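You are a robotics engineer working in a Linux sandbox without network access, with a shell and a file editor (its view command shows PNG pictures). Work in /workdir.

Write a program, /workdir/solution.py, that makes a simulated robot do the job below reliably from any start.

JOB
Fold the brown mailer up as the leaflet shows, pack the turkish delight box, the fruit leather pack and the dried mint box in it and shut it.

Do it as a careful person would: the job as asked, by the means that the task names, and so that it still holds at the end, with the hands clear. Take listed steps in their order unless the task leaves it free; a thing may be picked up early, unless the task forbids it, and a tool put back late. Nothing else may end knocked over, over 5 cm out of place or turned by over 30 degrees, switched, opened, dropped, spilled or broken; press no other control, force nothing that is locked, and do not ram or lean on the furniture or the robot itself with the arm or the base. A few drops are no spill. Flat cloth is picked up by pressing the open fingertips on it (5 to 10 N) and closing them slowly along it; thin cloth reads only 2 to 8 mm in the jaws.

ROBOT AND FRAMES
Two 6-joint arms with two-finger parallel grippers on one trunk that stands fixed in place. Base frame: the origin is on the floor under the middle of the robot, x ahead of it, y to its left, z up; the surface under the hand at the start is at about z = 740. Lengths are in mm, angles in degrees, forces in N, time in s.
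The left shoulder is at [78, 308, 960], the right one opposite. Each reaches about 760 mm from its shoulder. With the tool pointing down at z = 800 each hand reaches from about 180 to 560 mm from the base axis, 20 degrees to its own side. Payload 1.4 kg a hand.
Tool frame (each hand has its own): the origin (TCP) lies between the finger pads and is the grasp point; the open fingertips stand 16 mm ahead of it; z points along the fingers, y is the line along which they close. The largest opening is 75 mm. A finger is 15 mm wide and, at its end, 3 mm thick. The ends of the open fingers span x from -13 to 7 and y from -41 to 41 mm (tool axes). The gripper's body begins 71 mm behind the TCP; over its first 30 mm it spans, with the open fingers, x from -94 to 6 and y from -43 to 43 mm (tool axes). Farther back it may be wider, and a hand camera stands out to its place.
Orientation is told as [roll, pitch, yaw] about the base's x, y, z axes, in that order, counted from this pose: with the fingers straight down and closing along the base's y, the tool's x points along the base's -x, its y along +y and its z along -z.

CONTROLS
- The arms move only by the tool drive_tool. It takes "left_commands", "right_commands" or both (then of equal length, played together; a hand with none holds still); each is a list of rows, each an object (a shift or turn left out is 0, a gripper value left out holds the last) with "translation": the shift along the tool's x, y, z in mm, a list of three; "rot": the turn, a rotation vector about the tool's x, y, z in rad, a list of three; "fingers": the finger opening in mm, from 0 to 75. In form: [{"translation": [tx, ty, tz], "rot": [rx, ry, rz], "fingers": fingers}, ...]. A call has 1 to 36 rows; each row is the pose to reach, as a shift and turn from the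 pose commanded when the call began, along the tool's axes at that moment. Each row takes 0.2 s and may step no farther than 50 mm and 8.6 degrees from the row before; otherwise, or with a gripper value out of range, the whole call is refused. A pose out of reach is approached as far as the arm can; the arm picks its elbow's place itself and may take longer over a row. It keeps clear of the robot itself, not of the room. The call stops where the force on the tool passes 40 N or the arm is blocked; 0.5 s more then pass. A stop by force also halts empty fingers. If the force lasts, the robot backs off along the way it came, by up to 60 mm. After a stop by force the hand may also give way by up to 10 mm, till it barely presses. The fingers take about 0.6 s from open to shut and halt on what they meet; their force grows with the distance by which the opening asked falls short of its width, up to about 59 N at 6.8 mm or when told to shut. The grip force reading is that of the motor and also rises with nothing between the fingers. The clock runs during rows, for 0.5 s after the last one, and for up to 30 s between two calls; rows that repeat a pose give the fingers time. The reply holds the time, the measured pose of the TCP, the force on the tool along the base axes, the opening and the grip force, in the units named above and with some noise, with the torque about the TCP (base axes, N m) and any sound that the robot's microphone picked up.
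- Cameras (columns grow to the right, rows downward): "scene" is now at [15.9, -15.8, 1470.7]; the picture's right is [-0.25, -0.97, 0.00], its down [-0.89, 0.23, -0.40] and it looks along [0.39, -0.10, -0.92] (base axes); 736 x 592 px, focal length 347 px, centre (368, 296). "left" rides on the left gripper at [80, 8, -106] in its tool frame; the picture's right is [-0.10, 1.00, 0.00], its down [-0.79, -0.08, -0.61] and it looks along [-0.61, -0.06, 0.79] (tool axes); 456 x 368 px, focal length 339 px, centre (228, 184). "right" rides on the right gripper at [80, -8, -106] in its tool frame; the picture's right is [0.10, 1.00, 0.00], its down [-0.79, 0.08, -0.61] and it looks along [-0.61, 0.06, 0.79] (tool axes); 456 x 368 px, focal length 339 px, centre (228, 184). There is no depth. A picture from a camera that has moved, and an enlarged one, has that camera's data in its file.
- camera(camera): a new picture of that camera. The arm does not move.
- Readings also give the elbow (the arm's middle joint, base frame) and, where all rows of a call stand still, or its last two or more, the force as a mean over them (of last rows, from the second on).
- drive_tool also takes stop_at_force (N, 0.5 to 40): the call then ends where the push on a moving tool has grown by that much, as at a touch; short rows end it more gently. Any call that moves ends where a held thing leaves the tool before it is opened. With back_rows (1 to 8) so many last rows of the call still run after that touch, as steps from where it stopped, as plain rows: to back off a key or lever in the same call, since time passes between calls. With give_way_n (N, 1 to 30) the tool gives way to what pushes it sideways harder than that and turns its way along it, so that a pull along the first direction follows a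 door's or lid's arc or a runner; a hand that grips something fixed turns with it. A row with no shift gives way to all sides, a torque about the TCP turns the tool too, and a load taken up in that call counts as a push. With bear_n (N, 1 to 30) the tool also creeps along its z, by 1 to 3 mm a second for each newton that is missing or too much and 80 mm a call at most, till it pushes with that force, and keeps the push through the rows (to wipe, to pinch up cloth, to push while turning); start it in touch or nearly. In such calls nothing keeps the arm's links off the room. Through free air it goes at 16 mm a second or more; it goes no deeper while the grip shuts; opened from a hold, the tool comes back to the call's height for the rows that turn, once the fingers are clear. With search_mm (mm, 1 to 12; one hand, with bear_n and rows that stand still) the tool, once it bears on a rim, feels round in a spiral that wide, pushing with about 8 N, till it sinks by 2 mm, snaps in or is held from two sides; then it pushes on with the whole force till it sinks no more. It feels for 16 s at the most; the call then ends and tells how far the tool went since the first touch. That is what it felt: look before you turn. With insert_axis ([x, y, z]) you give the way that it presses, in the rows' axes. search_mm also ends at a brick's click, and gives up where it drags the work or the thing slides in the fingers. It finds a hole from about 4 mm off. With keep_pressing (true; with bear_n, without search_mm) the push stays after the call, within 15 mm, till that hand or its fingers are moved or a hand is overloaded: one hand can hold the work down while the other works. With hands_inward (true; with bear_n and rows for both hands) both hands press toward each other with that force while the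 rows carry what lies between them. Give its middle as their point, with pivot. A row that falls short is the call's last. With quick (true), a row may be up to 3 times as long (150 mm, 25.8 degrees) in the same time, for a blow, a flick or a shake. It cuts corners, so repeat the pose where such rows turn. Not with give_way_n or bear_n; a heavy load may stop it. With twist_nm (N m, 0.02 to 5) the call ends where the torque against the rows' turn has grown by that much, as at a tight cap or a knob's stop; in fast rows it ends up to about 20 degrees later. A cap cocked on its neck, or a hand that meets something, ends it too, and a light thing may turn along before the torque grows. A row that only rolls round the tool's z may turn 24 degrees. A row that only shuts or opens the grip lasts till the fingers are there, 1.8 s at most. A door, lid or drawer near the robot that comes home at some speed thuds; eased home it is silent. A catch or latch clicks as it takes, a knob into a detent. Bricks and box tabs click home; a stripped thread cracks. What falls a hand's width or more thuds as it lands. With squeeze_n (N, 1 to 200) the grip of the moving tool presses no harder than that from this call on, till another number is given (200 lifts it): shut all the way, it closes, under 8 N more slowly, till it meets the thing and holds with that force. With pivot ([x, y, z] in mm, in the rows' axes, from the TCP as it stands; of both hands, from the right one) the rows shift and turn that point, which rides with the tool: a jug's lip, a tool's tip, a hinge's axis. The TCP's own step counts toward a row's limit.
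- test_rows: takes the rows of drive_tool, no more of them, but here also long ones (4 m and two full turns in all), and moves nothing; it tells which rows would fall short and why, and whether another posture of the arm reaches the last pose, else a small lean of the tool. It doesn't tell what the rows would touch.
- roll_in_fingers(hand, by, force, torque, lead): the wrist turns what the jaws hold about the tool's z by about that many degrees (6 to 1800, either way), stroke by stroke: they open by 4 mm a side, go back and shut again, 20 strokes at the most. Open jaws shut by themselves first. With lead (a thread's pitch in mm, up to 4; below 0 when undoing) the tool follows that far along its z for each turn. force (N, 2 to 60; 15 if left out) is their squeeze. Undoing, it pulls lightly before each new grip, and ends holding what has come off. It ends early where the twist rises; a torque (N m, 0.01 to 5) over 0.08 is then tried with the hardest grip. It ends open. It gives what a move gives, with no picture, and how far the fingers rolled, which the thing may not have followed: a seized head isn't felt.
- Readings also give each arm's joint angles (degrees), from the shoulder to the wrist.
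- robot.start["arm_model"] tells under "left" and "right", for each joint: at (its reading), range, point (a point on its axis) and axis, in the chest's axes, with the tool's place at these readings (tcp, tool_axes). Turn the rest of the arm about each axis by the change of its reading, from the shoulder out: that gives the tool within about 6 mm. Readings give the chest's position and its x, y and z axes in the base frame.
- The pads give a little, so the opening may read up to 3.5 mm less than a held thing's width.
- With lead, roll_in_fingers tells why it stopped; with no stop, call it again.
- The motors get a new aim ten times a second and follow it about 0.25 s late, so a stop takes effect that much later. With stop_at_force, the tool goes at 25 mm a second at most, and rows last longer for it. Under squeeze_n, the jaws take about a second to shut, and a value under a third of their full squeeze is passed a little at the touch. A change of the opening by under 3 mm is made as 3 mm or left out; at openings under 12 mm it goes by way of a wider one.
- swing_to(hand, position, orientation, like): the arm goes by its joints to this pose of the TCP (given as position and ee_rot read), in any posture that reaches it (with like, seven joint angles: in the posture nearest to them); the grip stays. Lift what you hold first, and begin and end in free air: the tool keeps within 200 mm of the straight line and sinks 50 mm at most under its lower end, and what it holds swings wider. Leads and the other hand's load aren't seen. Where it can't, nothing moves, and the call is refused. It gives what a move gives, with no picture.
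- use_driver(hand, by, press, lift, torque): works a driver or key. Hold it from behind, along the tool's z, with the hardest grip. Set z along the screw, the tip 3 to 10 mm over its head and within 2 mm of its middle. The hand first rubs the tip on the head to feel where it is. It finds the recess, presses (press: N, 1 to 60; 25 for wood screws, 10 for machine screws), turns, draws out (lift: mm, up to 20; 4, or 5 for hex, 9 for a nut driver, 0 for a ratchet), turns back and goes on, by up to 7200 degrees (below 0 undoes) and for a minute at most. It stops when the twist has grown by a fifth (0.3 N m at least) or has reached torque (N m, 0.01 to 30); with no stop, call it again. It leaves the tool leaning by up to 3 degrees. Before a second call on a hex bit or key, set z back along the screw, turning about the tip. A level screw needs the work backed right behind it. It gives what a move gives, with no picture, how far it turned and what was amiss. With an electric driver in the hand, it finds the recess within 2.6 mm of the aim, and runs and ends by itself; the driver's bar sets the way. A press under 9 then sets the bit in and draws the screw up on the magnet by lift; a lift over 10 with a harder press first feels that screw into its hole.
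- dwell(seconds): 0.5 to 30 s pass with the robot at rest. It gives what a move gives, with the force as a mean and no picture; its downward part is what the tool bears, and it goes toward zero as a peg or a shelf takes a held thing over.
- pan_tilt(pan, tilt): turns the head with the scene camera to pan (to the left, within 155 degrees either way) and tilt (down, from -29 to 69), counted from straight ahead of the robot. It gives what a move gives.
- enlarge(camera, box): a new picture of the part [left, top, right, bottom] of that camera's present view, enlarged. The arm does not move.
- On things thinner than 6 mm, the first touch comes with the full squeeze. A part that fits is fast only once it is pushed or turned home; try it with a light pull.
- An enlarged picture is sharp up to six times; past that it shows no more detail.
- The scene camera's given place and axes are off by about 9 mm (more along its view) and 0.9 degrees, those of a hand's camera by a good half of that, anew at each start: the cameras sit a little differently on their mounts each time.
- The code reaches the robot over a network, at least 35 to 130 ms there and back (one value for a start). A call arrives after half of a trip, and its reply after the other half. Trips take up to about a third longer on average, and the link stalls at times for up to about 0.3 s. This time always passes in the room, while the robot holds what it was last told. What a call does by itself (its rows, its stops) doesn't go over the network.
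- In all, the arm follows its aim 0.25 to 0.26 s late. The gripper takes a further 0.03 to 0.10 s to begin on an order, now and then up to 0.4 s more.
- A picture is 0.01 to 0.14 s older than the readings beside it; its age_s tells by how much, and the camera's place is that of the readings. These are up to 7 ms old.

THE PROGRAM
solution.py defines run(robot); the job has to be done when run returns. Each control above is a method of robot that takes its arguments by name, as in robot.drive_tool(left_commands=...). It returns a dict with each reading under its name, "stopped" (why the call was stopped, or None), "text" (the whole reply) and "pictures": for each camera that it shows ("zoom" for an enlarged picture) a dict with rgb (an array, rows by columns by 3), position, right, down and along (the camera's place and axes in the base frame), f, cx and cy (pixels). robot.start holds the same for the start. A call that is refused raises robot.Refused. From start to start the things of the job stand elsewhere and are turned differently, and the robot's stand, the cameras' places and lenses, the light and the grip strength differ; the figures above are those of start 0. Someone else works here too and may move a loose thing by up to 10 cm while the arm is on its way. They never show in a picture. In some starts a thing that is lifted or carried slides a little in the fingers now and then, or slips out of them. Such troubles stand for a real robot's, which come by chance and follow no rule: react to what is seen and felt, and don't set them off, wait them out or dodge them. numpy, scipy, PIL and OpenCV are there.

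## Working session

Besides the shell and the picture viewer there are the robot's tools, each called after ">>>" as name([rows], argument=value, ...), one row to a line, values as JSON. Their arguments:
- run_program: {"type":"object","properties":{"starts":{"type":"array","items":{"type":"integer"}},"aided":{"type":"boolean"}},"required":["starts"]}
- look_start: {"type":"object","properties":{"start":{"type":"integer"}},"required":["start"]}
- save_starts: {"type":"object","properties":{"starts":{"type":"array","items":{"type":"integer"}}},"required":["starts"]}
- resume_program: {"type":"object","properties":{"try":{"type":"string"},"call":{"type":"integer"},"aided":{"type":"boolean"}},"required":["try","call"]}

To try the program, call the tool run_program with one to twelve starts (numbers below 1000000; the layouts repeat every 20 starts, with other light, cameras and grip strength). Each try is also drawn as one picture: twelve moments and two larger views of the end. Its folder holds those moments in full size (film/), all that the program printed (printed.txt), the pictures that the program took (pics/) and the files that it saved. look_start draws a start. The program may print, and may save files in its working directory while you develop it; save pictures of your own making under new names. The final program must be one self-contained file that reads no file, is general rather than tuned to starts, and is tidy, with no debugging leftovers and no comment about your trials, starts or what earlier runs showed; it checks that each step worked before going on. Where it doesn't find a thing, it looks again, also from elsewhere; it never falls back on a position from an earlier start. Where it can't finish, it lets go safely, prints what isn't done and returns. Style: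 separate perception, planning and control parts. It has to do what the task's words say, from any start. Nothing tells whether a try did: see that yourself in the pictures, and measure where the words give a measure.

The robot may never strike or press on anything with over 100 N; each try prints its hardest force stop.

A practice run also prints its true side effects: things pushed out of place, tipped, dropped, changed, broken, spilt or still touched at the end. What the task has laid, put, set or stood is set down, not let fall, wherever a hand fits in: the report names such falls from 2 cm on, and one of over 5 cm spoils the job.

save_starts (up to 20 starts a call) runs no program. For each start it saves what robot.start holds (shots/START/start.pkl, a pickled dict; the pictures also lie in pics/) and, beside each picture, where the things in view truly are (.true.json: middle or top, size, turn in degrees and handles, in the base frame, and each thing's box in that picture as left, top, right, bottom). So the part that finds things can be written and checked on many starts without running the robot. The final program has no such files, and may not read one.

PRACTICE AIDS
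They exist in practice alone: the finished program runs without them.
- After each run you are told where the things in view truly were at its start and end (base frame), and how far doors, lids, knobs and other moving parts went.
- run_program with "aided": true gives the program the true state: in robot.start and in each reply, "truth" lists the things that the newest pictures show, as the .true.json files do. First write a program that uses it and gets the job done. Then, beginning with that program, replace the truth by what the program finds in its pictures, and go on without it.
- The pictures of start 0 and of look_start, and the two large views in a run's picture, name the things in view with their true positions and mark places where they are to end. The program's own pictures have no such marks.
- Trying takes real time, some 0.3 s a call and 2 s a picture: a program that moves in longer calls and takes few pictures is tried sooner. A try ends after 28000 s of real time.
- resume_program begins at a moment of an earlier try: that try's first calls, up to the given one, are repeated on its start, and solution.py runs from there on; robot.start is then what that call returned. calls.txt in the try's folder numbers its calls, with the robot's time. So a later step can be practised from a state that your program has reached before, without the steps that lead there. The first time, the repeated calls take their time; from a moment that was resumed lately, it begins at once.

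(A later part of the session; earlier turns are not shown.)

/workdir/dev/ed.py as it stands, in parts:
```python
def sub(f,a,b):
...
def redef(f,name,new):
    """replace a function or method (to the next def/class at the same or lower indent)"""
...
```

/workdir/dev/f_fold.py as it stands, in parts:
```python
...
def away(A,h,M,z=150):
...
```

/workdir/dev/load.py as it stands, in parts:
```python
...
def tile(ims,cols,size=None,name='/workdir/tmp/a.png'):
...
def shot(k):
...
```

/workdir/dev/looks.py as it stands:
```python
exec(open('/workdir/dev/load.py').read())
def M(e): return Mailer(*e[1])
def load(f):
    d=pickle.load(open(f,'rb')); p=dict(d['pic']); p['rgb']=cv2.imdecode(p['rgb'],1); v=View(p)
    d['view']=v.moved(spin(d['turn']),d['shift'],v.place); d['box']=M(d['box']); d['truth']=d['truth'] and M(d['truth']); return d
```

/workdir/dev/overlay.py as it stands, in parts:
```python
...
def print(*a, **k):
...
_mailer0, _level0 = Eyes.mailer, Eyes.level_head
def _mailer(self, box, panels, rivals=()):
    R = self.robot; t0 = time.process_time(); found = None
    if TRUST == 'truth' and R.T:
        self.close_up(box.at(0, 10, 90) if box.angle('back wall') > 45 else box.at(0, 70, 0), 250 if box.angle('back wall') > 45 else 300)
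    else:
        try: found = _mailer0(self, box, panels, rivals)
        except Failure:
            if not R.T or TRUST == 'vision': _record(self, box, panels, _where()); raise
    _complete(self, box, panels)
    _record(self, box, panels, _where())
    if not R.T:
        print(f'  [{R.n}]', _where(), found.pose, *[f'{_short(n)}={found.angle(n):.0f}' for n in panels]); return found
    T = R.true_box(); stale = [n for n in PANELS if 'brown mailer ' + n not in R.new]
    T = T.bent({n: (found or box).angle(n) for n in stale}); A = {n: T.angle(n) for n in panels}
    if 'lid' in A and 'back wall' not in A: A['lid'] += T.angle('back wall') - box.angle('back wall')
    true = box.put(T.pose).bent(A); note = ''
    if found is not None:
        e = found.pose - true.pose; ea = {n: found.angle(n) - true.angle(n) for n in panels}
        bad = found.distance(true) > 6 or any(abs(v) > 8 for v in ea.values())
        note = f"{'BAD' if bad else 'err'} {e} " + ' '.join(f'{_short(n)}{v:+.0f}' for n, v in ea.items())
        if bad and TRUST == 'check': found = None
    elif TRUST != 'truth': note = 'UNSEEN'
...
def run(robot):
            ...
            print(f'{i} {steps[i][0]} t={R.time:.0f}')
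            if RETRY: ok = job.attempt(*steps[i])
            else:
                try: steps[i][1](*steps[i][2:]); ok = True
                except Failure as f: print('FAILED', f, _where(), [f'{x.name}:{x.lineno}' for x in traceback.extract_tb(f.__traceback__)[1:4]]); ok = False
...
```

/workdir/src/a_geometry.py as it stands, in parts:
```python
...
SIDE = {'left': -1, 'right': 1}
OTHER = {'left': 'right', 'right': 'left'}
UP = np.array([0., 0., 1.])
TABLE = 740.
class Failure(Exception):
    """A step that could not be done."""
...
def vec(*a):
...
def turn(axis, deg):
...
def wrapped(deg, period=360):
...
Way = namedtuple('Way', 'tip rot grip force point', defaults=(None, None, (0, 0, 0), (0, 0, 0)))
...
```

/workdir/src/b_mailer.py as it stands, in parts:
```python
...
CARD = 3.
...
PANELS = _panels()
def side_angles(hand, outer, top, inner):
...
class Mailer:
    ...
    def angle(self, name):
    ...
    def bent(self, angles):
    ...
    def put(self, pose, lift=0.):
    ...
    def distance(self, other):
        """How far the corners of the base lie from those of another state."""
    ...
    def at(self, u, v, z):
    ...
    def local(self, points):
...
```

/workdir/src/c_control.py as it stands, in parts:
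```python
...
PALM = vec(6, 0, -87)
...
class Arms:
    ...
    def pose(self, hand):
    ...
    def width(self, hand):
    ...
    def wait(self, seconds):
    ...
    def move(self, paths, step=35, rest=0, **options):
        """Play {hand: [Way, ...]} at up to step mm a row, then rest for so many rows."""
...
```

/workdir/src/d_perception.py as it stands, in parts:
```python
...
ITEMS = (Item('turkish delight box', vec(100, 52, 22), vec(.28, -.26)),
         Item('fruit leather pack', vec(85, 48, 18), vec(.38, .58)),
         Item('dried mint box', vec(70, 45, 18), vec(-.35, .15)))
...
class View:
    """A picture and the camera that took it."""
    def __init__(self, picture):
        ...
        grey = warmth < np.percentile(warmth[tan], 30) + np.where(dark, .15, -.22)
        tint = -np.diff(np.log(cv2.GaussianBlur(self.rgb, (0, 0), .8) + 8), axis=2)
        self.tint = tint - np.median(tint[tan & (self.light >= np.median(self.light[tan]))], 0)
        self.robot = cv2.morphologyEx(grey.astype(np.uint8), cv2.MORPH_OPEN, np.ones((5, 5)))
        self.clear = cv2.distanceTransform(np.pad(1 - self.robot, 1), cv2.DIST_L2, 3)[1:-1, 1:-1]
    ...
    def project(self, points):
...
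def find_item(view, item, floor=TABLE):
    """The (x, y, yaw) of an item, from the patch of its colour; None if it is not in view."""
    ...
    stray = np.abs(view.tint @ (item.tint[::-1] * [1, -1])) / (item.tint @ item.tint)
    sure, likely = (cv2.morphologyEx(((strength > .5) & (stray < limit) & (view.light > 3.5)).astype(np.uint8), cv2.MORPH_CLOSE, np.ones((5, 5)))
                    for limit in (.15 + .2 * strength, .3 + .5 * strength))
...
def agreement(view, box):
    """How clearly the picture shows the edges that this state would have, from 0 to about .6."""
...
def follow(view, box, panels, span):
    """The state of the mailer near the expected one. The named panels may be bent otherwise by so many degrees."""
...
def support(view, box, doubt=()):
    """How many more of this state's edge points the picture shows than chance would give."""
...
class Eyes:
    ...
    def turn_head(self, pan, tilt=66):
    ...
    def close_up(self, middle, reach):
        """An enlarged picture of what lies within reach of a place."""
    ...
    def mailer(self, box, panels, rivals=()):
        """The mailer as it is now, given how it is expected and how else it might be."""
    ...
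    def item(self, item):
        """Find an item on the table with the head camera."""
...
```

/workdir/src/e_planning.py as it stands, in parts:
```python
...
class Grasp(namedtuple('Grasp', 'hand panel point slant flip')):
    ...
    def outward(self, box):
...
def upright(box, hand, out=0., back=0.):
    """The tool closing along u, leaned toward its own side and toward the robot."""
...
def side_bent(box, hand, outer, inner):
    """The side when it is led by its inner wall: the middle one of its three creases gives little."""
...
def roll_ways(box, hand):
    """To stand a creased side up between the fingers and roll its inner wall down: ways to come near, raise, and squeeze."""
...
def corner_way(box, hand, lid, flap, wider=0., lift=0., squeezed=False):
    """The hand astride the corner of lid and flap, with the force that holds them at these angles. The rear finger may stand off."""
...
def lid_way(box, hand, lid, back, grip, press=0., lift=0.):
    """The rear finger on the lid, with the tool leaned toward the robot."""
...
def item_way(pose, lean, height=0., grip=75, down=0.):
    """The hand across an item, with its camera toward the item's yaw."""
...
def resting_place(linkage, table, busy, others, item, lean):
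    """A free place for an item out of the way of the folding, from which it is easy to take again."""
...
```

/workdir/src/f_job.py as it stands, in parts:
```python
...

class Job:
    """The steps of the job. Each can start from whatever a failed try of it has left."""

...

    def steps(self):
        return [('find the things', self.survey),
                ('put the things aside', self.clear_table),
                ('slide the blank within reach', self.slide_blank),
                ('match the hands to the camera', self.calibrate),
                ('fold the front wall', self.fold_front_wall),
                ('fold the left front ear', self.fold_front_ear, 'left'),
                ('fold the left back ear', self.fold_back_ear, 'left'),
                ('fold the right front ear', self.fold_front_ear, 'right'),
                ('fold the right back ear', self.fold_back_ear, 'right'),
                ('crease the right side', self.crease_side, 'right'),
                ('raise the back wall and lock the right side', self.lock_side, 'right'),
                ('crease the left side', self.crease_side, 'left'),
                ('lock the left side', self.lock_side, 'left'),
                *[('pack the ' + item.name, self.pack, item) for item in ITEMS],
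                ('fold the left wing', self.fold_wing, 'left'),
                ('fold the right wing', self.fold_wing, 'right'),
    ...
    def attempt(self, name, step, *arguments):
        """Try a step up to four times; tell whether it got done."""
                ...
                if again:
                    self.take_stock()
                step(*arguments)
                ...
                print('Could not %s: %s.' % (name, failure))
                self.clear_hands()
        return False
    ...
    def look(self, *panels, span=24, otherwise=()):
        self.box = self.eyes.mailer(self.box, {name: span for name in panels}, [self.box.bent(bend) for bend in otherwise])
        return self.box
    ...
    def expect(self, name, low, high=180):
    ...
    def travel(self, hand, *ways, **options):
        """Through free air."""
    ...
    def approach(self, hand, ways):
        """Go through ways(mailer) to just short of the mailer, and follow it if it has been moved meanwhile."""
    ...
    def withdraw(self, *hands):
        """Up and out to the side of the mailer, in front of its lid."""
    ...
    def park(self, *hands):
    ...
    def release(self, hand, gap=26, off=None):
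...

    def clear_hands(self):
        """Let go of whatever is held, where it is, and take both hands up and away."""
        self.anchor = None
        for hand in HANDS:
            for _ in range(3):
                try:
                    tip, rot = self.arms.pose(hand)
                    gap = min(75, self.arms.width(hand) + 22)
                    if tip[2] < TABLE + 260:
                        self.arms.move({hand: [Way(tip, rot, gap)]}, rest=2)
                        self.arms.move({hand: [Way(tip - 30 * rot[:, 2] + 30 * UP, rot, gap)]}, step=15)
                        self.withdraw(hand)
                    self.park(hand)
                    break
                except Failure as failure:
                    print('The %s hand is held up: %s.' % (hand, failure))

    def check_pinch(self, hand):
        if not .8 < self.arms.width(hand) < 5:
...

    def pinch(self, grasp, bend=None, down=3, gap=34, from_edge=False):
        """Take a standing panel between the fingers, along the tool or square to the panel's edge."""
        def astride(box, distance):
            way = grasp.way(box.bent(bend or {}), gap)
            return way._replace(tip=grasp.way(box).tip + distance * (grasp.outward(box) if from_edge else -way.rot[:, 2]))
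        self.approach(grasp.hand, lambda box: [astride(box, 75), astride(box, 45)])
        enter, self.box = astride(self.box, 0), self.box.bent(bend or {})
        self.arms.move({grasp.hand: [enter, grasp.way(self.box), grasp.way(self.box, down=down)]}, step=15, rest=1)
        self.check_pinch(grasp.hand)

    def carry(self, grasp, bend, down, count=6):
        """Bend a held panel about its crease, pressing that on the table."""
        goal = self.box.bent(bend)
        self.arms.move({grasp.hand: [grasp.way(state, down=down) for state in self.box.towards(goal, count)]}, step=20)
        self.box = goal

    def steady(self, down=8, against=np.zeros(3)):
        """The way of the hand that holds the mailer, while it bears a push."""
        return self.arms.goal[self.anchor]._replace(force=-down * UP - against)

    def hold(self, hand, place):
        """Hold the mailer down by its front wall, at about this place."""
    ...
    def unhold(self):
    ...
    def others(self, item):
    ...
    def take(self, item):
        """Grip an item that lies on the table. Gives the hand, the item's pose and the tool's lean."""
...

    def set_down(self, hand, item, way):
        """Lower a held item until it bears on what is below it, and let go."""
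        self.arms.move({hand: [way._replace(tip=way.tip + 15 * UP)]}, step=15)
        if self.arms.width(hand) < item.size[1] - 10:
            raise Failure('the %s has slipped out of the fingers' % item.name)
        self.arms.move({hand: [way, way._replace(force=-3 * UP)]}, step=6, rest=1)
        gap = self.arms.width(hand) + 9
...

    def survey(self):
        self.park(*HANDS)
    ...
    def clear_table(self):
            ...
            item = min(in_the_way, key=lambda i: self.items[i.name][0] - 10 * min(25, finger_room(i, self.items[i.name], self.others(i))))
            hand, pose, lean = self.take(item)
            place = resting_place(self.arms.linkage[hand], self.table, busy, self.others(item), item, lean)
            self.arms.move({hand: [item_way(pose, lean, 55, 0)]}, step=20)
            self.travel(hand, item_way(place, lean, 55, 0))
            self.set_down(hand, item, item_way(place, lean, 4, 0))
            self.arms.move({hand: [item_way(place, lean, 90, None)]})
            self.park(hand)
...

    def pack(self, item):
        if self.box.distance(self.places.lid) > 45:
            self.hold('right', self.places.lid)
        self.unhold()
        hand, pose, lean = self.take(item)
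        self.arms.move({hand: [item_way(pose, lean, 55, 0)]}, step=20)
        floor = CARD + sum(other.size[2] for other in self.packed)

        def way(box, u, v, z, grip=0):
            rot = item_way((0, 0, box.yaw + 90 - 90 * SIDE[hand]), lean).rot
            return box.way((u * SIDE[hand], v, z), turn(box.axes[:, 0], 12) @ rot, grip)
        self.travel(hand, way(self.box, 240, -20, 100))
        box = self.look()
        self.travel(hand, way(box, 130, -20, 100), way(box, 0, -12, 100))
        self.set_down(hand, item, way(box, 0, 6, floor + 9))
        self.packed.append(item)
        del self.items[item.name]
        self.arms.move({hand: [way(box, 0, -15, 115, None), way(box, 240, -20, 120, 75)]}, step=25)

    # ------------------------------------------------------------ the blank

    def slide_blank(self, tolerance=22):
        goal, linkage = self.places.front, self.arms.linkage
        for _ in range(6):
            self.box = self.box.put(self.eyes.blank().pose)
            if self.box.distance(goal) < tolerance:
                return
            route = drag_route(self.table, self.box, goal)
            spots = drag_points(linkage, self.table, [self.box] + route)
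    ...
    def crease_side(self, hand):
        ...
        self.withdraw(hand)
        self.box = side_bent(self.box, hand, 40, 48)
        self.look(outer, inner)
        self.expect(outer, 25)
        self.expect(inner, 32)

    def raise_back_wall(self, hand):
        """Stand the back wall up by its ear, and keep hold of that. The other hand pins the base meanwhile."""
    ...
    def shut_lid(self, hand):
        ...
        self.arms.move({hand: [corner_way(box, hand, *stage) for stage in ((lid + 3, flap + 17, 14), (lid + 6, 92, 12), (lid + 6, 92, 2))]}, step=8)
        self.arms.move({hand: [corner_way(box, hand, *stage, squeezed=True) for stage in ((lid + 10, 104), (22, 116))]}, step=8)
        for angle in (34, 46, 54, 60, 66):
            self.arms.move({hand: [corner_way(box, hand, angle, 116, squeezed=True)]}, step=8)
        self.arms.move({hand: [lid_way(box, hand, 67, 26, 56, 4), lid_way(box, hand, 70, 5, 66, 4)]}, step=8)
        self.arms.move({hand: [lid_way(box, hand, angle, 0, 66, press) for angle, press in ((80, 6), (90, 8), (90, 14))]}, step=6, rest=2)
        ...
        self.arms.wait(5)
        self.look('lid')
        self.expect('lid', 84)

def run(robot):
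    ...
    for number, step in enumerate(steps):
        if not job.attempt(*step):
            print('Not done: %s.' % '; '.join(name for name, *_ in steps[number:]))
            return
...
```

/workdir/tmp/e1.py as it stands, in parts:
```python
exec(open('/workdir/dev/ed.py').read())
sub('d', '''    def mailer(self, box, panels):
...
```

```bash
cd /workdir; cat > tmp/e2.py <<'EOF'
exec(open('/workdir/dev/ed.py').read())
redef('d', 'mailer', '''    def mailer(self, box, panels, rivals=(), loose=False):
        """The mailer as it is now, given how it is expected and how else it might be bent. If loose, it may have been moved far."""
        standing = box.angle('back wall') > 45
        for pan in (0, 0, -20, 20, 0):
            if pan:
                self.turn_head(pan)
            view = self.close_up(box.at(0, 10, 90) if standing else box.at(0, 70, 0), 250 if standing else 300)
            if pan:
                self.turn_head(0)
            options = [follow(view, box.bent(bend), panels, span) for span in (20, 110)[:1 + loose] for bend in ({}, *rivals)]
            found = max(options, key=lambda option: support(view, option) * (1.1 if option is options[0] else 1))
            if agreement(view, found) < .28:
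                loose = True
            elif found.distance(box) > 25:
                box, loose = box.put(found.pose), False
            else:
                return found
        raise Failure('the mailer is not seen clearly')
''')
sub('o', 'def _mailer(self, box, panels, rivals=()):', 'def _mailer(self, box, panels, rivals=(), loose=False):')
sub('o', '_mailer0(self, box, panels, rivals)', '_mailer0(self, box, panels, rivals, loose)')
sub('j', "[self.box.bent(bend) for bend in otherwise])", "otherwise, loose=not self.anchor)")

# steps with their own panels
redef('j', 'steps', '''    def steps(self):
        return [Step('find the things', self.survey),
                Step('put the things aside', self.clear_table),
                Step('slide the blank within reach', self.slide_blank),
                Step('match the hands to the camera', self.calibrate),
                Step('fold the front wall', self.fold_front_wall, (), ['front wall']),
                *[Step('fold the %s %s' % (hand, ear), fold, [hand], ['front wall', hand + ' ' + ear])
                  for hand in HANDS for ear, fold in (('front ear', self.fold_front_ear), ('back ear', self.fold_back_ear))],
                *[Step('%s the %s side' % (verb, hand), fold, [hand], [hand + ' outer wall', hand + ' inner wall', *more])
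                  for hand, wall in (('right', ['back wall']), ('left', []))
                  for verb, fold, more in (('crease', self.crease_side, []), ('lock', self.lock_side, wall))],
                *[Step('pack the ' + item.name, self.pack, [item]) for item in ITEMS],
                *[Step('fold the %s wing' % hand, self.fold_wing, [hand], ['lid', hand + ' lid wing']) for hand in HANDS],
                Step('fold the tuck flap', self.fold_flap, ['right'], ['lid', 'tuck flap']),
                Step('shut the lid', self.shut_lid, ['right'], ['lid', 'tuck flap'])]
''')
redef('j', 'attempt', '''    def attempt(self, step):
        """Try a step up to four times, after a failure from how its panels are then seen to stand. Tell whether it got done."""
        for again in range(4):
            try:
                if again and step.panels:
                    self.look(*step.panels, span=120)
                step.action(*step.arguments)
                return True
            except Failure as failure:
                print('Could not %s: %s.' % (step.name, failure))
                self.clear_hands()
        return False
''')
redef('j', 'take_stock', '')
sub('j', '''class Job:
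''', '''Step = namedtuple('Step', 'name action arguments panels', defaults=((), ()))


class Job:
''')
sub('j', "job.attempt(*step)", "job.attempt(step)")
sub('j', "name for name, *_ in steps[number:]", "step.name for step in steps[number:]")
sub('o', "job.attempt(*steps[i])", "job.attempt(steps[i])")
sub('o', "steps[i][1](*steps[i][2:])", "steps[i][1](*steps[i][2])")
redef('j', 'clear_hands', '''    def clear_hands(self):
        """Let go of the card, where it is, and take both hands up and away."""
        self.anchor = None
        for hand in HANDS:
            for _ in range(3):
                try:
                    tip, rot = self.arms.pose(hand)
                    gap, back = min(75, self.arms.width(hand) + 22), tip - 30 * rot[:, 2] + 30 * UP
                    if tip[2] < TABLE + 260:
                        self.arms.move({hand: [Way(tip, rot, gap)]}, rest=2, squeeze_n=200)
                        self.arms.move({hand: [Way(back, rot, gap), Way(vec(*back[:2], max(back[2], TABLE + 125)), rot, gap)]}, step=15)
                        if self.box and self.box.angle('back wall') > 22 and abs(self.box.local(back)[0]) < 200:
                            self.withdraw(hand)
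                    self.park(hand)
                    break
                except Failure as failure:
                    print('The %s hand is held up: %s.' % (hand, failure))
''')
redef('j', 'check_pinch', '''    def pinches(self, hand):
        return .8 < self.arms.width(hand) < 5

    def check_pinch(self, hand):
        if not self.pinches(hand):
            raise Failure('the %s hand has missed the card' % hand)
''')
redef('j', 'pinch', '''    def pinch(self, grasp, bend=None, down=3, gap=34, from_edge=False):
        """Take a standing panel between the fingers, along the tool or square to the panel's edge."""
        hand = grasp.hand

        def astride(box, distance):
            way = grasp.way(box.bent(bend or {}), gap)
            return way._replace(tip=grasp.way(box).tip + distance * (grasp.outward(box) if from_edge else -way.rot[:, 2]))
        for _ in range(2):
            self.approach(hand, lambda box: [astride(box, 75), astride(box, 45)])
            held = self.box.bent(bend or {})
            self.arms.move({hand: [astride(self.box, 0), grasp.way(held), grasp.way(held, down=down)]}, step=15, rest=1)
            if self.pinches(hand):
                self.box = held
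                return
            self.release(hand, gap, astride(self.box, 60).tip - astride(self.box, 0).tip)
            self.withdraw(hand)
            self.look(PANELS[grasp.panel].parent, grasp.panel, span=60)
        raise Failure('the %s hand has missed the %s' % (hand, grasp.panel))
''')
sub('j', '''        self.box = side_bent(self.box, hand, 40, 48)
        self.look(outer, inner)
        self.expect(outer, 25)
        self.expect(inner, 32)''', '''        self.box = side_bent(self.box, hand, 49, 34)
        self.look(outer, inner, span=30)
        self.expect(outer, 28)
        self.expect(inner, 18)''')
redef('j', 'lock_side', '''    def roll_side(self, hand):
        """Roll a creased side over the ears and press it down. Gives the number of tabs that were heard to click home."""
        near, rise, squeeze = roll_ways(self.box, hand)
        self.travel(hand, *near, squeeze_n=200)
        self.arms.move({hand: rise}, step=12)
        self.arms.move({hand: squeeze}, step=8, rest=8)
        clicks = self.arms.sounds.count('click')
        if 6 < self.arms.width(hand) < 13:
            tip, rot = self.arms.pose(hand)
            self.arms.move({hand: [Way(tip, rot, 13), Way(tip - 7 * UP, rot, 13, -8 * UP, PALM)]}, step=5, rest=2)
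            clicks += self.arms.sounds.count('click')
            for press, grip in ((14, 13), (14, 0), (23, 0), (28, 0), (32, 0)):
                self.arms.move({hand: [Way(self.arms.pose(hand)[0], rot, grip, -press * UP, PALM)]}, step=10, rest=5, squeeze_n=3)
                clicks += self.arms.sounds.count('click')
                if clicks >= 2 and press > 14:
                    break
        self.release(hand, max(24, self.arms.width(hand) + 14), 55 * UP)
        self.arms.move({hand: [self.box.way((SIDE[hand] * 100, 0, 115), upright(self.box, hand, 15, 25))]})
        self.withdraw(hand)
        return clicks

    def lock_side(self, hand):
        """Roll a side until both its tabs are home. The other hand holds the back wall up, or else the mailer down."""
        other, outer, clicks = OTHER[hand], hand + ' outer wall', 0
        first = self.box.angle(other + ' wall top') < 70
        locked = {**side_angles(hand, 90, 90, 90), hand + ' front ear': 90, hand + ' back ear': 90}
        sprung = {**side_angles(hand, 52, 35, 65), **{hand + ear: self.box.angle(hand + ear) for ear in (' front ear', ' back ear')}}
        if first:
            self.raise_back_wall(other)
        else:
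            self.hold(other, self.places.sides)
        for _ in range(5):
            clicks += self.roll_side(hand)
            if clicks >= 2:
                break
            self.box = self.box.bent(sprung)
            self.look(outer, span=14, otherwise=[locked] * clicks)
        else:
            raise Failure('the tabs of the %s side have not clicked home' % hand)
        if first:
            self.anchor = None
            self.release(other, 24, 70 * UP)
            self.withdraw(other)
        self.box = self.box.bent({**locked, 'front wall': 89, 'back wall': 88 if first else 90, other + ' back ear': 75 if first else 90})
        self.look(outer, 'lid', span=14, otherwise=[sprung])
        self.expect(outer, 78)
        self.box = self.box.bent({outer: 90})
''')
sub('j', '''        self.look('lid')
        self.expect('lid', 84)''', '''        self.look('lid', span=6, otherwise=[{'lid': angle, 'tuck flap': 62} for angle in range(10, 90, 12)])
        self.expect('lid', 83)''')
sub('j', '''        self.arms.move({hand: [corner_way(box, hand, *stage, squeezed=True) for stage in ((lid + 10, 104), (22, 116))]}, step=8)
''', '''        self.arms.move({hand: [corner_way(box, hand, *stage, squeezed=True) for stage in ((lid + 10, 104), (22, 116))]}, step=8)
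        if self.arms.width(hand) > self.arms.goal[hand].grip + 6:
            raise Failure('the tuck flap has not bent under')
''')
EOF
python3 tmp/e2.py; grep -n '^import\|^from' src/a_geometry.py; cat > tmp/inbox.py <<'EOF'
exec(open('/workdir/dev/looks.py').read())
import os
print(sorted(os.listdir('/workdir/runs/097_start0/pics'))[-150::6])
EOF
python3 tmp/inbox.py; sed -n '/^19 /,$p' runs/103_start0/log.txt | cut -c1-150
```

```text
6:import copy
7:import itertools
8:import re
9:from collections import namedtuple
11:import cv2
12:import numpy as np
13:from scipy.ndimage import gaussian_filter1d
14:from scipy.optimize import least_squares
15:from scipy.spatial.transform import Rotation
['213_zoom.json', '219_zoom.json', '232_zoom.json', '247_zoom.json', '254_zoom.json', '281_zoom.json', '296_zoom.json', '315_zoom.json', '339_zoom.json', '366_zoom.json', '378_zoom.json', '389_zoom.json', '406_zoom.json', '441_zoom.json', '459_zoom.json', '479_left.json', '500_zoom.json', '516_scene.json', '532_left.json', '549_zoom.json', '561_zoom.json', '578_zoom.json', '590_zoom.json', '616_zoom.json', '624_zoom.json']
19 shut the lid t=1233
  [570] unhold:1345<shut_lid:1771 [390.2  -4.9 -90.8] t0 F=91 lwt=80 rwt=80 err [-0.1  0.7 -0.7] F-1
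  [571] shut_lid:1772 [390.2  -4.9 -90.8] t0 lid=1 tuck=63 lwt=80 rwt=80 err [ 0.   0.7 -0.7] lid+4 tuck-1
  [573] shut_lid:1774 [390.2  -4.9 -90.8] t0 lwt=80 rwt=80 err [ 0.   0.7 -0.7] 
     574 1776 [  4.3  38.6 193.2] w55.1 g0.4 [-0.5  0.5  1.7] 
     575 1777 [  5.1  28.3 162.8] w48.2 g0.5 [-1.1  0.5  2.2] 
     576 1778 [  5.1  15.2 143.1] w46.1 g3.6 [0.5 2.  7.2] 
     577 1780 [  5.3   1.4 133.6] w46.1 g3.6 [-0.2 -0.8  6.5] 
     578 1780 [  4.2  -9.3 118.5] w46.4 g4.6 [-0.1 -0.7  5.6] 
     579 1780 [  3.5 -10.6 107. ] w46.1 g3.4 [ 0.1 -1.1  4.2] 
     580 1780 [  2.6 -12.2  98.2] w45.7 g1.8 [-0.5 -2.3  3.2] 
     581 1780 [  2.1 -13.7  87.3] w45.7 g1.6 [ 0.  -0.9  2.2] 
     582 1781 [  4.  -35.9  85.9] w67.0 g1.4 [0.2 0.6 2.4] 
     583 1782 [  4.8 -42.4  65.4] w66.6 g0.0 [ 1.  -0.9 14.5] 
     584 1783 [  5.9 -41.8  65.3] w66.6 g0.0 [ 0.  -0.5 14.4] 
     585 1784 [  2.  -42.4 153.8] w67.0 g0.0 [-0.2 -0.  -0.3] 
     587 1787 [236.5 -15.2 173. ] w67.0 g0.1 [-0.7 -0.4  1. ] 
  [588] shut_lid:1788 [399.2  -2.9 -92.8] t0 lid=91 lwt=80 rwt=79 err [-2.5  0.9 -0.6] lid+0
REACHED 19 t=1283
```

```bash
cd /workdir; cat > tmp/inbox.py <<'EOF'
exec(open('/workdir/dev/looks.py').read())
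ims=[]
for r in ('097_start0','097_start5'):
  for f in sorted(glob.glob(f'/workdir/runs/{r}/look*.pkl')):
    d=pickle.load(open(f,'rb'))
    if 'pack' in d['tag'] or ('fold_wing' in d['tag'] and 'hold' in d['tag']):
        d=load(f); v,T=d['view'],d['truth']; out=[]
        for it,fl in zip(ITEMS,(3,25,43)):
            p=find_item(v,it,TABLE+fl); out.append(None if p is None else T.local((*p[:2],TABLE))[:2])
        print(f[-22:],d['tag'][:20],*out); ims.append(v.rgb)
tile(ims[:12],4,(368,296))
EOF
python3 tmp/inbox.py
```

```text
97_start0/look0431.pkl unhold:1345<pack:146 None None None
97_start0/look0438.pkl pack:1477 None None None
97_start0/look0453.pkl pack:1477 [-6.7 14.3] [-252.7  -16.5] None
97_start0/look0476.pkl pack:1477 [-6.8 10.4] None None
97_start0/look0490.pkl pack:1477 None [-8.9  8.6] None
97_start0/look0501.pkl hold:1326<fold_wing: None None [-7.7 14. ]
97_start0/look0503.pkl hold:1330<fold_wing: None None [-7.  13.9]
97_start0/look0527.pkl unhold:1345<hold:132 None None [-7.1 13.3]
97_start0/look0531.pkl hold:1326<fold_wing: None None [-8.2 12.6]
97_start5/look0436.pkl unhold:1345<pack:146 None [29.3 78.7] None
97_start5/look0443.pkl pack:1477 None None None
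97_start5/look0457.pkl pack:1477 [-3.4 15.8] None None
97_start5/look0471.pkl pack:1477 None [-93.9 102.8] None
97_start5/look0482.pkl hold:1326<fold_wing: None None [-1.4 15.1]
97_start5/look0484.pkl hold:1330<fold_wing: None None [-1.6 15.4]
97_start5/look0508.pkl unhold:1345<hold:132 None None [-2.1 14.8]
97_start5/look0512.pkl hold:1326<fold_wing: None None [-1.7 12. ]
```

View /workdir/tmp/a.png

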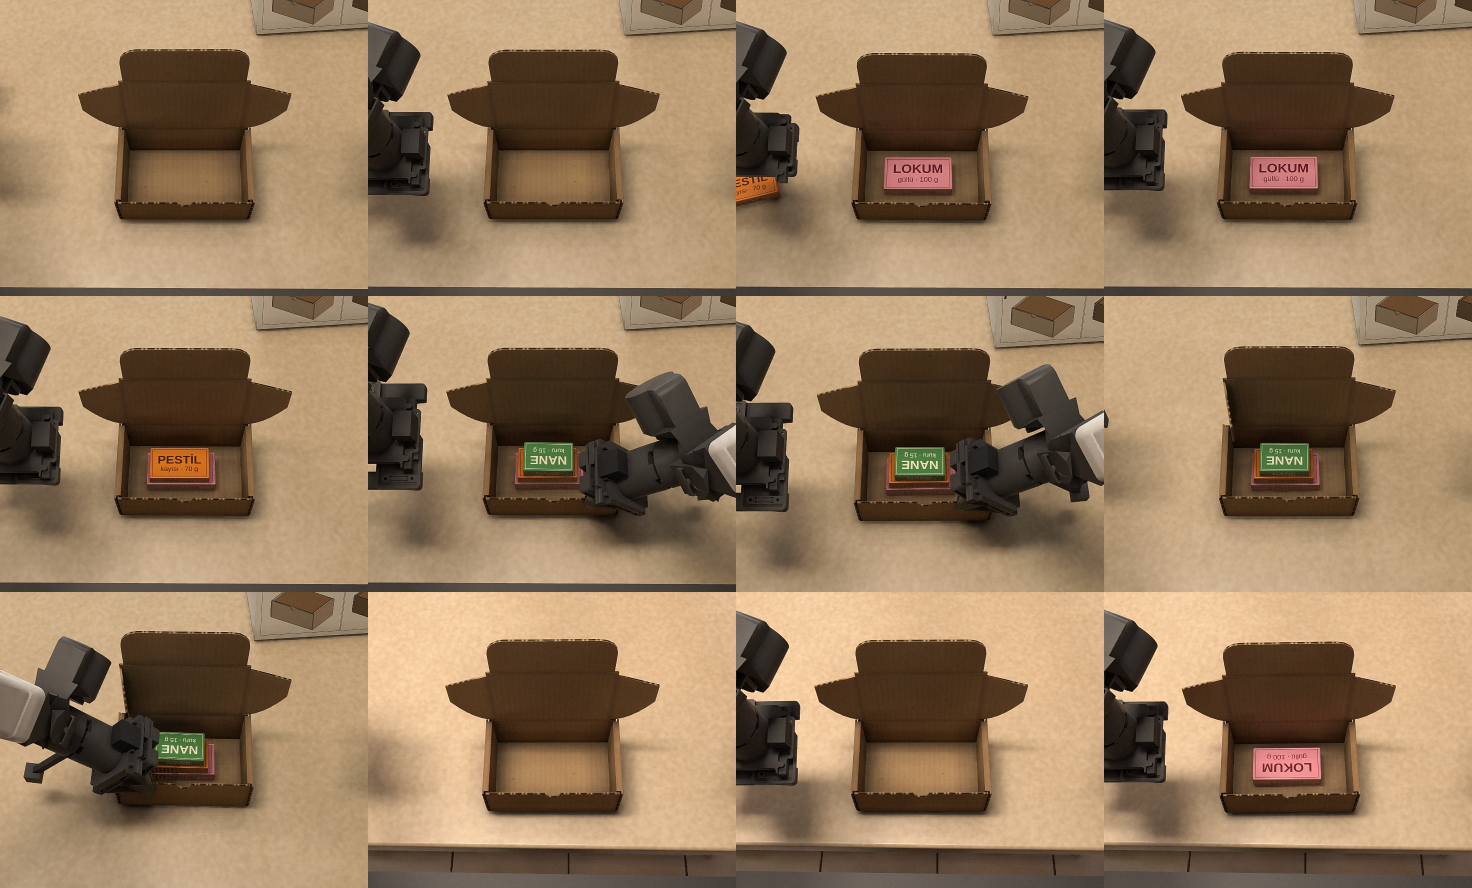

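```bash
cd /workdir; cat > tmp/red.py <<'EOF'
exec(open('/workdir/dev/looks.py').read())
def ref(v):
    smooth = np.log(cv2.GaussianBlur(v.rgb, (0, 0), 1.5) + 3)
    warmth, greenness = smooth[..., 0] - smooth[..., 2], smooth[..., 1] - (smooth[..., 0] + smooth[..., 2]) / 2
    tan = (warmth > .25) & (np.abs(greenness - .05) < .08) & (v.light > 4.5)
    return np.median(v.rgb[tan & (v.light >= np.median(v.light[tan]))],0)
it=ITEMS[1]
def show(v,tag):
    s = v.tint @ it.tint / (it.tint @ it.tint); st=np.abs(v.tint @ (it.tint[::-1] * [1, -1])) / (it.tint @ it.tint)
    m=(s>.5)&(st<.15+.2*s)&(v.light>3.5); r=np.log(v.rgb[...,0]+1)-np.log(ref(v)[0])
    H=np.histogram2d(s[m],r[m],[[.5,.7,.9,3],[-3,-1.1,-.9,-.7,-.5,-.3,1]])[0].astype(int)
    print(tag,*H.tolist())
for f in ('097_start5/look0436','097_start5/look0471','097_start0/look0490','097_start0/look0431'): show(load('/workdir/runs/'+f+'.pkl')['view'],f)
for k in range(0,20,3): show(View(shot(k)[0]['pictures']['scene']),k)
for f in sorted(glob.glob('/workdir/runs/097_start[05]/pics/*_left.png'))[::3]:
    j=json.load(open(f[:-3]+'json')); j['rgb']=cv2.imread(f)[:,:,::-1]
    try: v=View(j)
    except KeyError: print(j.keys()); break
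    if find_item(v,it) is not None: show(v,f[-28:])
EOF
python3 tmp/red.py
```

```text
097_start5/look0436 [19736, 701, 0, 0, 0, 0] [944, 0, 0, 0, 0, 0] [0, 0, 0, 0, 0, 0]
097_start5/look0471 [22142, 8010, 15, 23, 9, 214] [915, 94, 15, 10, 18, 498] [11, 337, 194, 251, 381, 5061]
097_start0/look0490 [13172, 7402, 23, 6, 7, 373] [90, 90, 12, 5, 11, 289] [42, 356, 187, 423, 178, 5229]
097_start0/look0431 [12292, 4212, 0, 0, 0, 0] [274, 1, 0, 0, 0, 0] [0, 0, 0, 0, 0, 0]
0 [30, 65, 477, 1511, 55, 37] [24, 21, 1709, 2946, 280, 95] [0, 3, 2644, 2447, 1260, 455]
3 [2, 6, 22, 142, 97, 59] [2, 5, 15, 208, 271, 237] [2, 9, 7, 180, 383, 405]
6 [200, 219, 581, 2179, 1033, 81] [174, 351, 1249, 10485, 5211, 89] [132, 1827, 8374, 22028, 8003, 505]
9 [80, 145, 723, 2804, 420, 158] [55, 99, 2570, 7289, 1039, 254] [59, 519, 4450, 3354, 2338, 37]
12 [54, 197, 579, 2507, 449, 28] [123, 198, 1763, 10400, 1900, 73] [270, 1212, 7998, 9381, 3342, 397]
15 [50, 154, 489, 3343, 1078, 70] [76, 126, 1187, 10116, 997, 92] [210, 540, 3074, 7724, 2108, 541]
18 [107, 136, 411, 1945, 1190, 67] [144, 143, 820, 9454, 4428, 84] [69, 868, 3181, 12428, 4686, 81]
097_start0/pics/046_left.png [12, 4, 38, 74, 62, 1650] [0, 54, 83, 60, 49, 2061] [190, 327, 210, 166, 148, 9348]
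097_start0/pics/518_left.png [1, 3, 11, 82, 96, 339] [10, 5, 14, 68, 342, 498] [102, 199, 201, 207, 2358, 7401]
097_start5/pics/101_left.png [3, 41, 10, 25, 190, 451] [35, 84, 42, 34, 273, 550] [311, 254, 692, 851, 4850, 4550]
```

```bash
cd /workdir; cat > tmp/e3.py <<'EOF'
exec(open('/workdir/dev/ed.py').read())
sub('d', '''        tint = -np.diff(np.log(cv2.GaussianBlur(self.rgb, (0, 0), .8) + 8), axis=2)
        self.tint = tint - np.median(tint[tan & (self.light >= np.median(self.light[tan]))], 0)
''', '''        colour, table = np.log(cv2.GaussianBlur(self.rgb, (0, 0), .8) + 8), tan & (self.light >= np.median(self.light[tan]))
        tint = -np.diff(colour, axis=2)
        self.tint = tint - np.median(tint[table], 0)
        self.lit = (colour - np.median(colour[table], 0)).max(2) > -.75
''')
sub('d', "(stray < limit) & (view.light > 3.5))", "(stray < limit) & view.lit)")
EOF
cat > dev/evali.py <<'EOF'
exec(open('/workdir/dev/load.py').read())
from multiprocessing import Pool
cv2.setNumThreads(1)
def one(k):
    s,T=shot(k); v=View(s['pictures']['scene']); out=[]
    for it in ITEMS:
        p=find_item(v,it); t=T.get(it.name)
        if t is None: out.append((k,it.name,None if p is None else 'false?',p)); continue
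        out.append((k,it.name,None if p is None else vec(*(p[:2]-t['centre'][:2]),wrapped(p[2]-t['yaw'],180)),t['centre']))
    return out
if __name__=='__main__':
    import os
    R=sum(Pool(2).map(one,sorted(int(k) for k in os.listdir('/workdir/shots'))),[])
    for k,n,e,c in R:
        if not isinstance(e,np.ndarray) or np.abs(e[:2]).max()>30 or abs(e[2])>8: print(k,n,e,c)
    print(len(R),np.sqrt(np.mean([r[2]**2 for r in R if isinstance(r[2],np.ndarray)],0)))
EOF
python3 dev/evali.py; python3 tmp/e3.py; python3 dev/evali.py; python3 tmp/inbox.py
```

```text
2 fruit leather pack None [485.0, 133.0, 749.0]
4 dried mint box None [500.0, 186.0, 749.0]
10 fruit leather pack None [555.0, 239.0, 749.0]
15 turkish delight box [16.8 36.1  3. ] [534.0, 57.0, 751.0]
15 fruit leather pack [14.3 31.4  0. ] [450.0, -56.0, 749.0]
15 dried mint box [10.6 32.4  1. ] [333.0, 87.0, 749.0]
18 fruit leather pack None [486.0, 44.0, 749.0]
60 [10.3 12.4  1.9]
1 dried mint box None [420.0, 210.0, 749.0]
2 fruit leather pack None [485.0, 133.0, 749.0]
4 dried mint box None [500.0, 186.0, 749.0]
5 dried mint box [31.4 -7.6 -3. ] [524.0, 259.0, 749.0]
10 fruit leather pack None [555.0, 239.0, 749.0]
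15 turkish delight box [16.8 36.1  3. ] [534.0, 57.0, 751.0]
15 fruit leather pack [14.3 31.4  0. ] [450.0, -56.0, 749.0]
15 dried mint box [13.  32.3  1. ] [333.0, 87.0, 749.0]
18 fruit leather pack None [486.0, 44.0, 749.0]
60 [10.9 12.1  2.1]
97_start0/look0431.pkl unhold:1345<pack:146 None None None
97_start0/look0438.pkl pack:1477 None None None
97_start0/look0453.pkl pack:1477 [-6.7 15.3] [-254.5  -11.3] None
97_start0/look0476.pkl pack:1477 [-6.8 11.4] None None
97_start0/look0490.pkl pack:1477 None [-8.9 12. ] None
97_start0/look0501.pkl hold:1326<fold_wing: None None [-7.7 15.8]
97_start0/look0503.pkl hold:1330<fold_wing: None None [-7.  16.3]
97_start0/look0527.pkl unhold:1345<hold:132 None None [-7.2 14.3]
97_start0/look0531.pkl hold:1326<fold_wing: None None [-8.5 13.3]
97_start5/look0436.pkl unhold:1345<pack:146 None None None
97_start5/look0443.pkl pack:1477 None None None
97_start5/look0457.pkl pack:1477 [-3.4 15.7] None None
97_start5/look0471.pkl pack:1477 None [-5.4 15.1] None
97_start5/look0482.pkl hold:1326<fold_wing: None None [-1.7 16.9]
97_start5/look0484.pkl hold:1330<fold_wing: None None [-1.9 17.1]
97_start5/look0508.pkl unhold:1345<hold:132 None None [-1.7 16.5]
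97_start5/look0512.pkl hold:1326<fold_wing: None None [-2.  14.1]
```

>>> save_starts(starts=[100,101,102,103,104,105,106,107,108,109,110,111,112,113,114,115,116,117,118,119])

```text
shots/100: start.pkl, pics/000_scene.true.json, pics/000_right.true.json, pics/000_left.true.json
shots/101: start.pkl, pics/000_scene.true.json, pics/000_right.true.json, pics/000_left.true.json
shots/102: start.pkl, pics/000_scene.true.json, pics/000_right.true.json, pics/000_left.true.json
shots/103: start.pkl, pics/000_scene.true.json, pics/000_right.true.json, pics/000_left.true.json
shots/104: start.pkl, pics/000_scene.true.json, pics/000_right.true.json, pics/000_left.true.json
shots/105: start.pkl, pics/000_scene.true.json, pics/000_right.true.json, pics/000_left.true.json
shots/106: start.pkl, pics/000_scene.true.json, pics/000_right.true.json, pics/000_left.true.json
shots/107: start.pkl, pics/000_scene.true.json, pics/000_right.true.json, pics/000_left.true.json
shots/108: start.pkl, pics/000_scene.true.json, pics/000_right.true.json, pics/000_left.true.json
shots/109: start.pkl, pics/000_scene.true.json, pics/000_right.true.json, pics/000_left.true.json
shots/110: start.pkl, pics/000_scene.true.json, pics/000_right.true.json, pics/000_left.true.json
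shots/111: start.pkl, pics/000_scene.true.json, pics/000_right.true.json, pics/000_left.true.json
shots/112: start.pkl, pics/000_scene.true.json, pics/000_right.true.json, pics/000_left.true.json
shots/113: start.pkl, pics/000_scene.true.json, pics/000_right.true.json, pics/000_left.true.json
shots/114: start.pkl, pics/000_scene.true.json, pics/000_right.true.json, pics/000_left.true.json
shots/115: start.pkl, pics/000_scene.true.json, pics/000_right.true.json, pics/000_left.true.json
shots/116: start.pkl, pics/000_scene.true.json, pics/000_right.true.json, pics/000_left.true.json
shots/117: start.pkl, pics/000_scene.true.json, pics/000_right.true.json, pics/000_left.true.json
shots/118: start.pkl, pics/000_scene.true.json, pics/000_right.true.json, pics/000_left.true.json
shots/119: start.pkl, pics/000_scene.true.json, pics/000_right.true.json, pics/000_left.true.json
```

```bash
cd /workdir; cat >> dev/evali.py <<'EOF'
    ims=[]
    for k,n,e,c in R:
        if e is None:
            v=View(shot(k)[0]['pictures']['scene']); x,y=v.project(c).astype(int); im=np.pad(v.rgb,((60,60),(60,60),(0,0)))[y:y+120,x:x+120]; ims.append(im)
    tile(ims,6,(200,200))
EOF
python3 dev/evali.py
```

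```text
1 dried mint box None [420.0, 210.0, 749.0]
2 fruit leather pack None [485.0, 133.0, 749.0]
4 dried mint box None [500.0, 186.0, 749.0]
5 dried mint box [31.4 -7.6 -3. ] [524.0, 259.0, 749.0]
10 fruit leather pack None [555.0, 239.0, 749.0]
15 turkish delight box [16.8 36.1  3. ] [534.0, 57.0, 751.0]
15 fruit leather pack [14.3 31.4  0. ] [450.0, -56.0, 749.0]
15 dried mint box [13.  32.3  1. ] [333.0, 87.0, 749.0]
18 fruit leather pack None [486.0, 44.0, 749.0]
100 turkish delight box None [453.0, 137.0, 751.0]
100 fruit leather pack None [398.0, -13.0, 749.0]
101 dried mint box None [420.0, 210.0, 749.0]
109 dried mint box None [499.0, 130.0, 749.0]
110 turkish delight box [30.8 -6.2 -2. ] [684.0, 36.0, 751.0]
110 fruit leather pack None [555.0, 239.0, 749.0]
114 turkish delight box [-4.9  1.  15. ] [480.0, 289.0, 751.0]
116 turkish delight box None [467.0, 237.0, 751.0]
118 fruit leather pack None [486.0, 44.0, 749.0]
120 [10.7 11.8  2.5]
```

View /workdir/tmp/a.png

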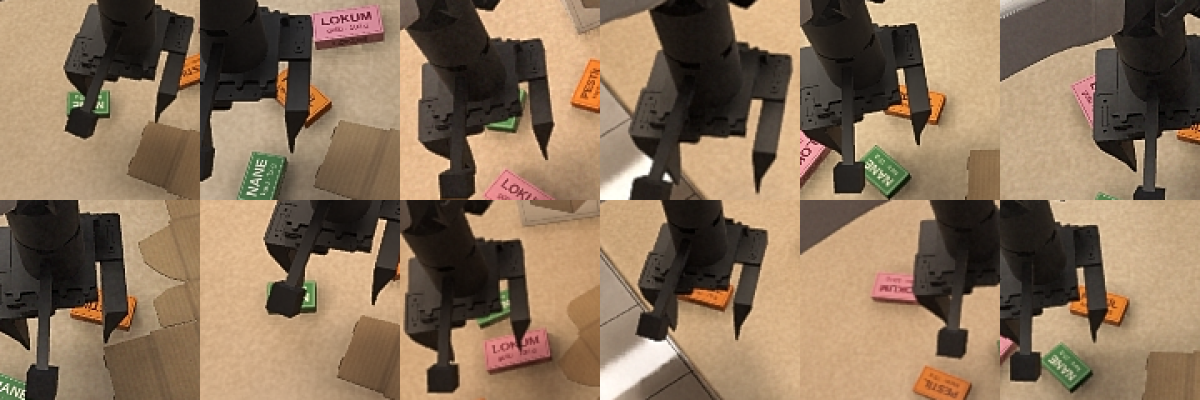

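```bash
cd /workdir; cat > tmp/e4.py <<'EOF'
exec(open('/workdir/dev/ed.py').read())
sub('a', "from collections import namedtuple\n", "from collections import namedtuple\nfrom contextlib import contextmanager\n")
sub('j', '''    def survey(self):''', '''    @contextmanager
    def holding(self, item):
        """Lift an item. If what follows fails while it is still in the fingers, put it back."""
        hand, pose, lean = self.take(item)
        try:
            self.arms.move({hand: [item_way(pose, lean, 55, 0)]}, step=20)
            yield hand, lean
        except Failure:
            if self.arms.goal[hand].grip == 0 and self.arms.width(hand) > item.size[1] - 10:
                tip, rot = self.arms.pose(hand)
                self.travel(hand, Way(vec(*tip[:2], TABLE + 100), rot, 0), item_way(pose, lean, 100, 0))
                self.set_down(hand, item, item_way(pose, lean, 4, 0))
            raise

    def survey(self):''')
sub('j', '''            hand, pose, lean = self.take(item)
            place = resting_place(self.arms.linkage[hand], self.table, busy, self.others(item), item, lean)
            self.arms.move({hand: [item_way(pose, lean, 55, 0)]}, step=20)
            self.travel(hand, item_way(place, lean, 55, 0))
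            self.set_down(hand, item, item_way(place, lean, 4, 0))
''', '''            with self.holding(item) as (hand, lean):
                place = resting_place(self.arms.linkage[hand], self.table, busy, self.others(item), item, lean)
                self.travel(hand, item_way(place, lean, 55, 0))
                self.set_down(hand, item, item_way(place, lean, 4, 0))
''')
redef('j', 'pack', '''    def pack(self, item):
        """Lay an item into the box, on top of those before it."""
        floor = CARD + sum(other.size[2] for other in self.packed)

        def is_inside():
            pose = find_item(self.eyes.close_up(self.box.at(0, 10, 90), 250), item, TABLE + floor)
            return pose is not None and (np.abs(self.box.local((*pose[:2], TABLE))[:2]) < (75, 50)).all()

        def way(u, v, z, grip=0):
            rot = item_way((0, 0, self.box.yaw + 90 - 90 * SIDE[hand]), lean).rot
            return self.box.way((u * SIDE[hand], v, z), turn(self.box.axes[:, 0], 12) @ rot, grip)
        self.unhold()
        if self.look().distance(self.places.lid) > 45:
            self.hold('right', self.places.lid)
            self.unhold()
        if not is_inside():
            with self.holding(item) as (hand, lean):
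                self.travel(hand, way(240, -20, 100))
                self.look()
                self.check_held(hand, item)
                self.travel(hand, way(130, -20, 100), way(0, -12, 100))
                self.set_down(hand, item, way(0, 6, floor + 9))
            self.arms.move({hand: [way(0, -15, 115, None), way(240, -20, 120, 75)]}, step=25)
            if not is_inside():
                raise Failure('the %s is not seen in the box' % item.name)
        self.packed.append(item)
        del self.items[item.name]
''')
sub('j', '''        if self.arms.width(hand) < item.size[1] - 10:
            raise Failure('the %s has slipped out of the fingers' % item.name)
        self.arms.move({hand: [way, way''', '''        self.check_held(hand, item)
        self.arms.move({hand: [way, way''')
sub('j', '''    def set_down(self''', '''    def check_held(self, hand, item):
        if self.arms.width(hand) < item.size[1] - 10:
            raise Failure('the %s has slipped out of the fingers' % item.name)

    def set_down(self''')
redef('j', 'shut_lid', '''    def tuck_flap(self, hand):
        """Bend the flap under between the fingers, and lead it down behind the front wall."""
        lid, flap = self.box.angle('lid'), self.box.angle('tuck flap')
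        self.approach(hand, lambda box: [corner_way(box, hand, lid, flap, 16, lift)._replace(force=0 * UP) for lift in (70, 35)])
        box, lids = self.box, lid + max(0, 22 - lid) * vec(.15, .3, .5, 1)
        self.arms.move({hand: [corner_way(box, hand, lid, flap, 16)]}, step=12)
        self.arms.move({hand: [corner_way(box, hand, *stage) for stage in ((lids[0], min(flap + 17, 92), 14), (lids[1], 92, 12), (lids[1], 92, 2))]}, step=8)
        self.arms.move({hand: [corner_way(box, hand, *stage, squeezed=True) for stage in ((lids[2], 104), (lids[3], 116))]}, step=8)
        if self.arms.width(hand) > self.arms.goal[hand].grip + 6:
            raise Failure('the tuck flap has not bent under')
        for angle in (34, 46, 54, 60, 66):
            if angle > lid:
                self.arms.move({hand: [corner_way(box, hand, angle, 116, squeezed=True)]}, step=8)
        self.arms.move({hand: [lid_way(box, hand, 67, 26, 56, 4), lid_way(box, hand, 70, 5, 66, 4)]}, step=8)

    def shut_lid(self, hand):
        """Tuck the flap in and press the lid home."""
        self.unhold()
        if self.look().distance(self.places.lid) > 30 and self.box.angle('lid') < 30:
            self.hold(OTHER[hand], self.places.lid)
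            self.unhold()
        self.look('lid', 'tuck flap', span=12)
        if self.box.angle('lid') < 64:
            self.tuck_flap(hand)
        else:
            self.approach(hand, lambda box: [lid_way(box, hand, box.angle('lid'), 0, 66, lift=lift) for lift in (70, 25)])
        box = self.box
        self.arms.move({hand: [lid_way(box, hand, angle, 0, 66, press) for angle, press in ((80, 6), (90, 8), (90, 14))]}, step=6, rest=2)
        self.arms.wait(4)
        self.arms.move({hand: [lid_way(box, hand, 90, 0, 66, press, lift) for press, lift in ((3, 0), (0, 10), (0, 25), (0, 80))]}, step=6)
        self.box = box.bent({'lid': 90, 'tuck flap': 90})
        self.withdraw(hand)
        self.arms.wait(5)
        self.look('lid', span=8, otherwise=[{'lid': angle, 'tuck flap': 62} for angle in (12, 28, 44, 60, 72)])
        self.expect('lid', 81)
''')
EOF
python3 tmp/e4.py; AWAY=1 ./mk.sh 0 19 vision 1; python3 dev/evalv.py "097*" 0 | tail -22; python3 dev/dry.py "[(362,-80,-90),(350,0,-90),(385,0,-90)]" 4 19 2>&1 | tail -5
```

```text
097/0/0394 lock_side [-0.5  1.4 -1. ] row=90+7 0.53
097/0/0414 crease_side [ 2.6  0.9 -0.4] liw=29+19 0.51
097/0/0427 lock_side [ 0.3  4.9 -0.5] lid=-2+1 0.53
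097/19/0205 fold_front_wall [-1.3  1.  -0.4] F=86-0 lfe=-7-8 rfe=-7-0 0.43
097/19/0274 crease_side [-1.4  0.9 -0.3] row=49-9 riw=25+16 0.41
097/5/0327 lock_side [ 0.2 -0.6  0.7] row=52+42 0.43
097/5/0377 crease_side [ 2.6 -1.2  0.5] liw=30+13 0.53
097/5/0391 lock_side [ -0.3 -12.2  -0.3] lid=-5-1 0.41
097/5/0535 fold_flap [-0.5 -1.   0.2] lid=1+8 0.53
097/5/0551 unhold [-4.7 -0.4  0. ] 0.55
097/5/0552 shut_lid [-4.7 -0.8  0.1] 0.57
71 pose rms [1.1 1.9 0.5] agree [0.41, 0.41, 0.52] t 6.8 F:-0.7±0.2(11) fe:+0.3±1.7(18) ow:+0.0±2.4(8) iw:+1.8±2.2(7) lid:+1.5±0.5(20) w:-1.4±4.9(4)
                         ~~~^^^^^^^^^^^^^^^^^^^^^^^^^^^^^^^^^^^^^^^^^^^^^^^^
  File "/workdir/dev/dry.py", line 77, in dry
    try: step(*a)
         ~~~~^^^^
TypeError: Job.fold_front_wall() takes 1 positional argument but 3 were given
```

```bash
cd /workdir; python3 -m pyflakes solution.py 2>&1 | head; sed -i 's/try: step(\*a)/try: step(*a[0])/' dev/dry.py; python3 dev/dry.py "[(362,-80,-90),(350,0,-90),(385,0,-90)]" 4 19 2>&1 | tail -8 | cut -c1-200
```

```text
python3.13: No module named pyflakes
    ~~~~~~~~~~~~~^^^^^^^^^^^^^^^^^^^^^^^^^^^^^^^^^^^^^^^^^^^^^^^^^^^^^^^^^^^^^^^^^^^^^^^^^^^^^^^^^^^^^^^^^^^^^^^^^^^^^^^^
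  File "/workdir/src/f_job.py", line 66, in approach
    if self.anchor or self.look().distance(before) < 8:
                      ~~~~~~~~~^^
  File "/workdir/src/f_job.py", line 49, in look
    self.box = self.eyes.mailer(self.box, {name: span for name in panels}, otherwise, loose=not self.anchor)
               ~~~~~~~~~~~~~~~~^^^^^^^^^^^^^^^^^^^^^^^^^^^^^^^^^^^^^^^^^^^^^^^^^^^^^^^^^^^^^^^^^^^^^^^^^^^^^
TypeError: FakeEyes.mailer() got an unexpected keyword argument 'loose'
```

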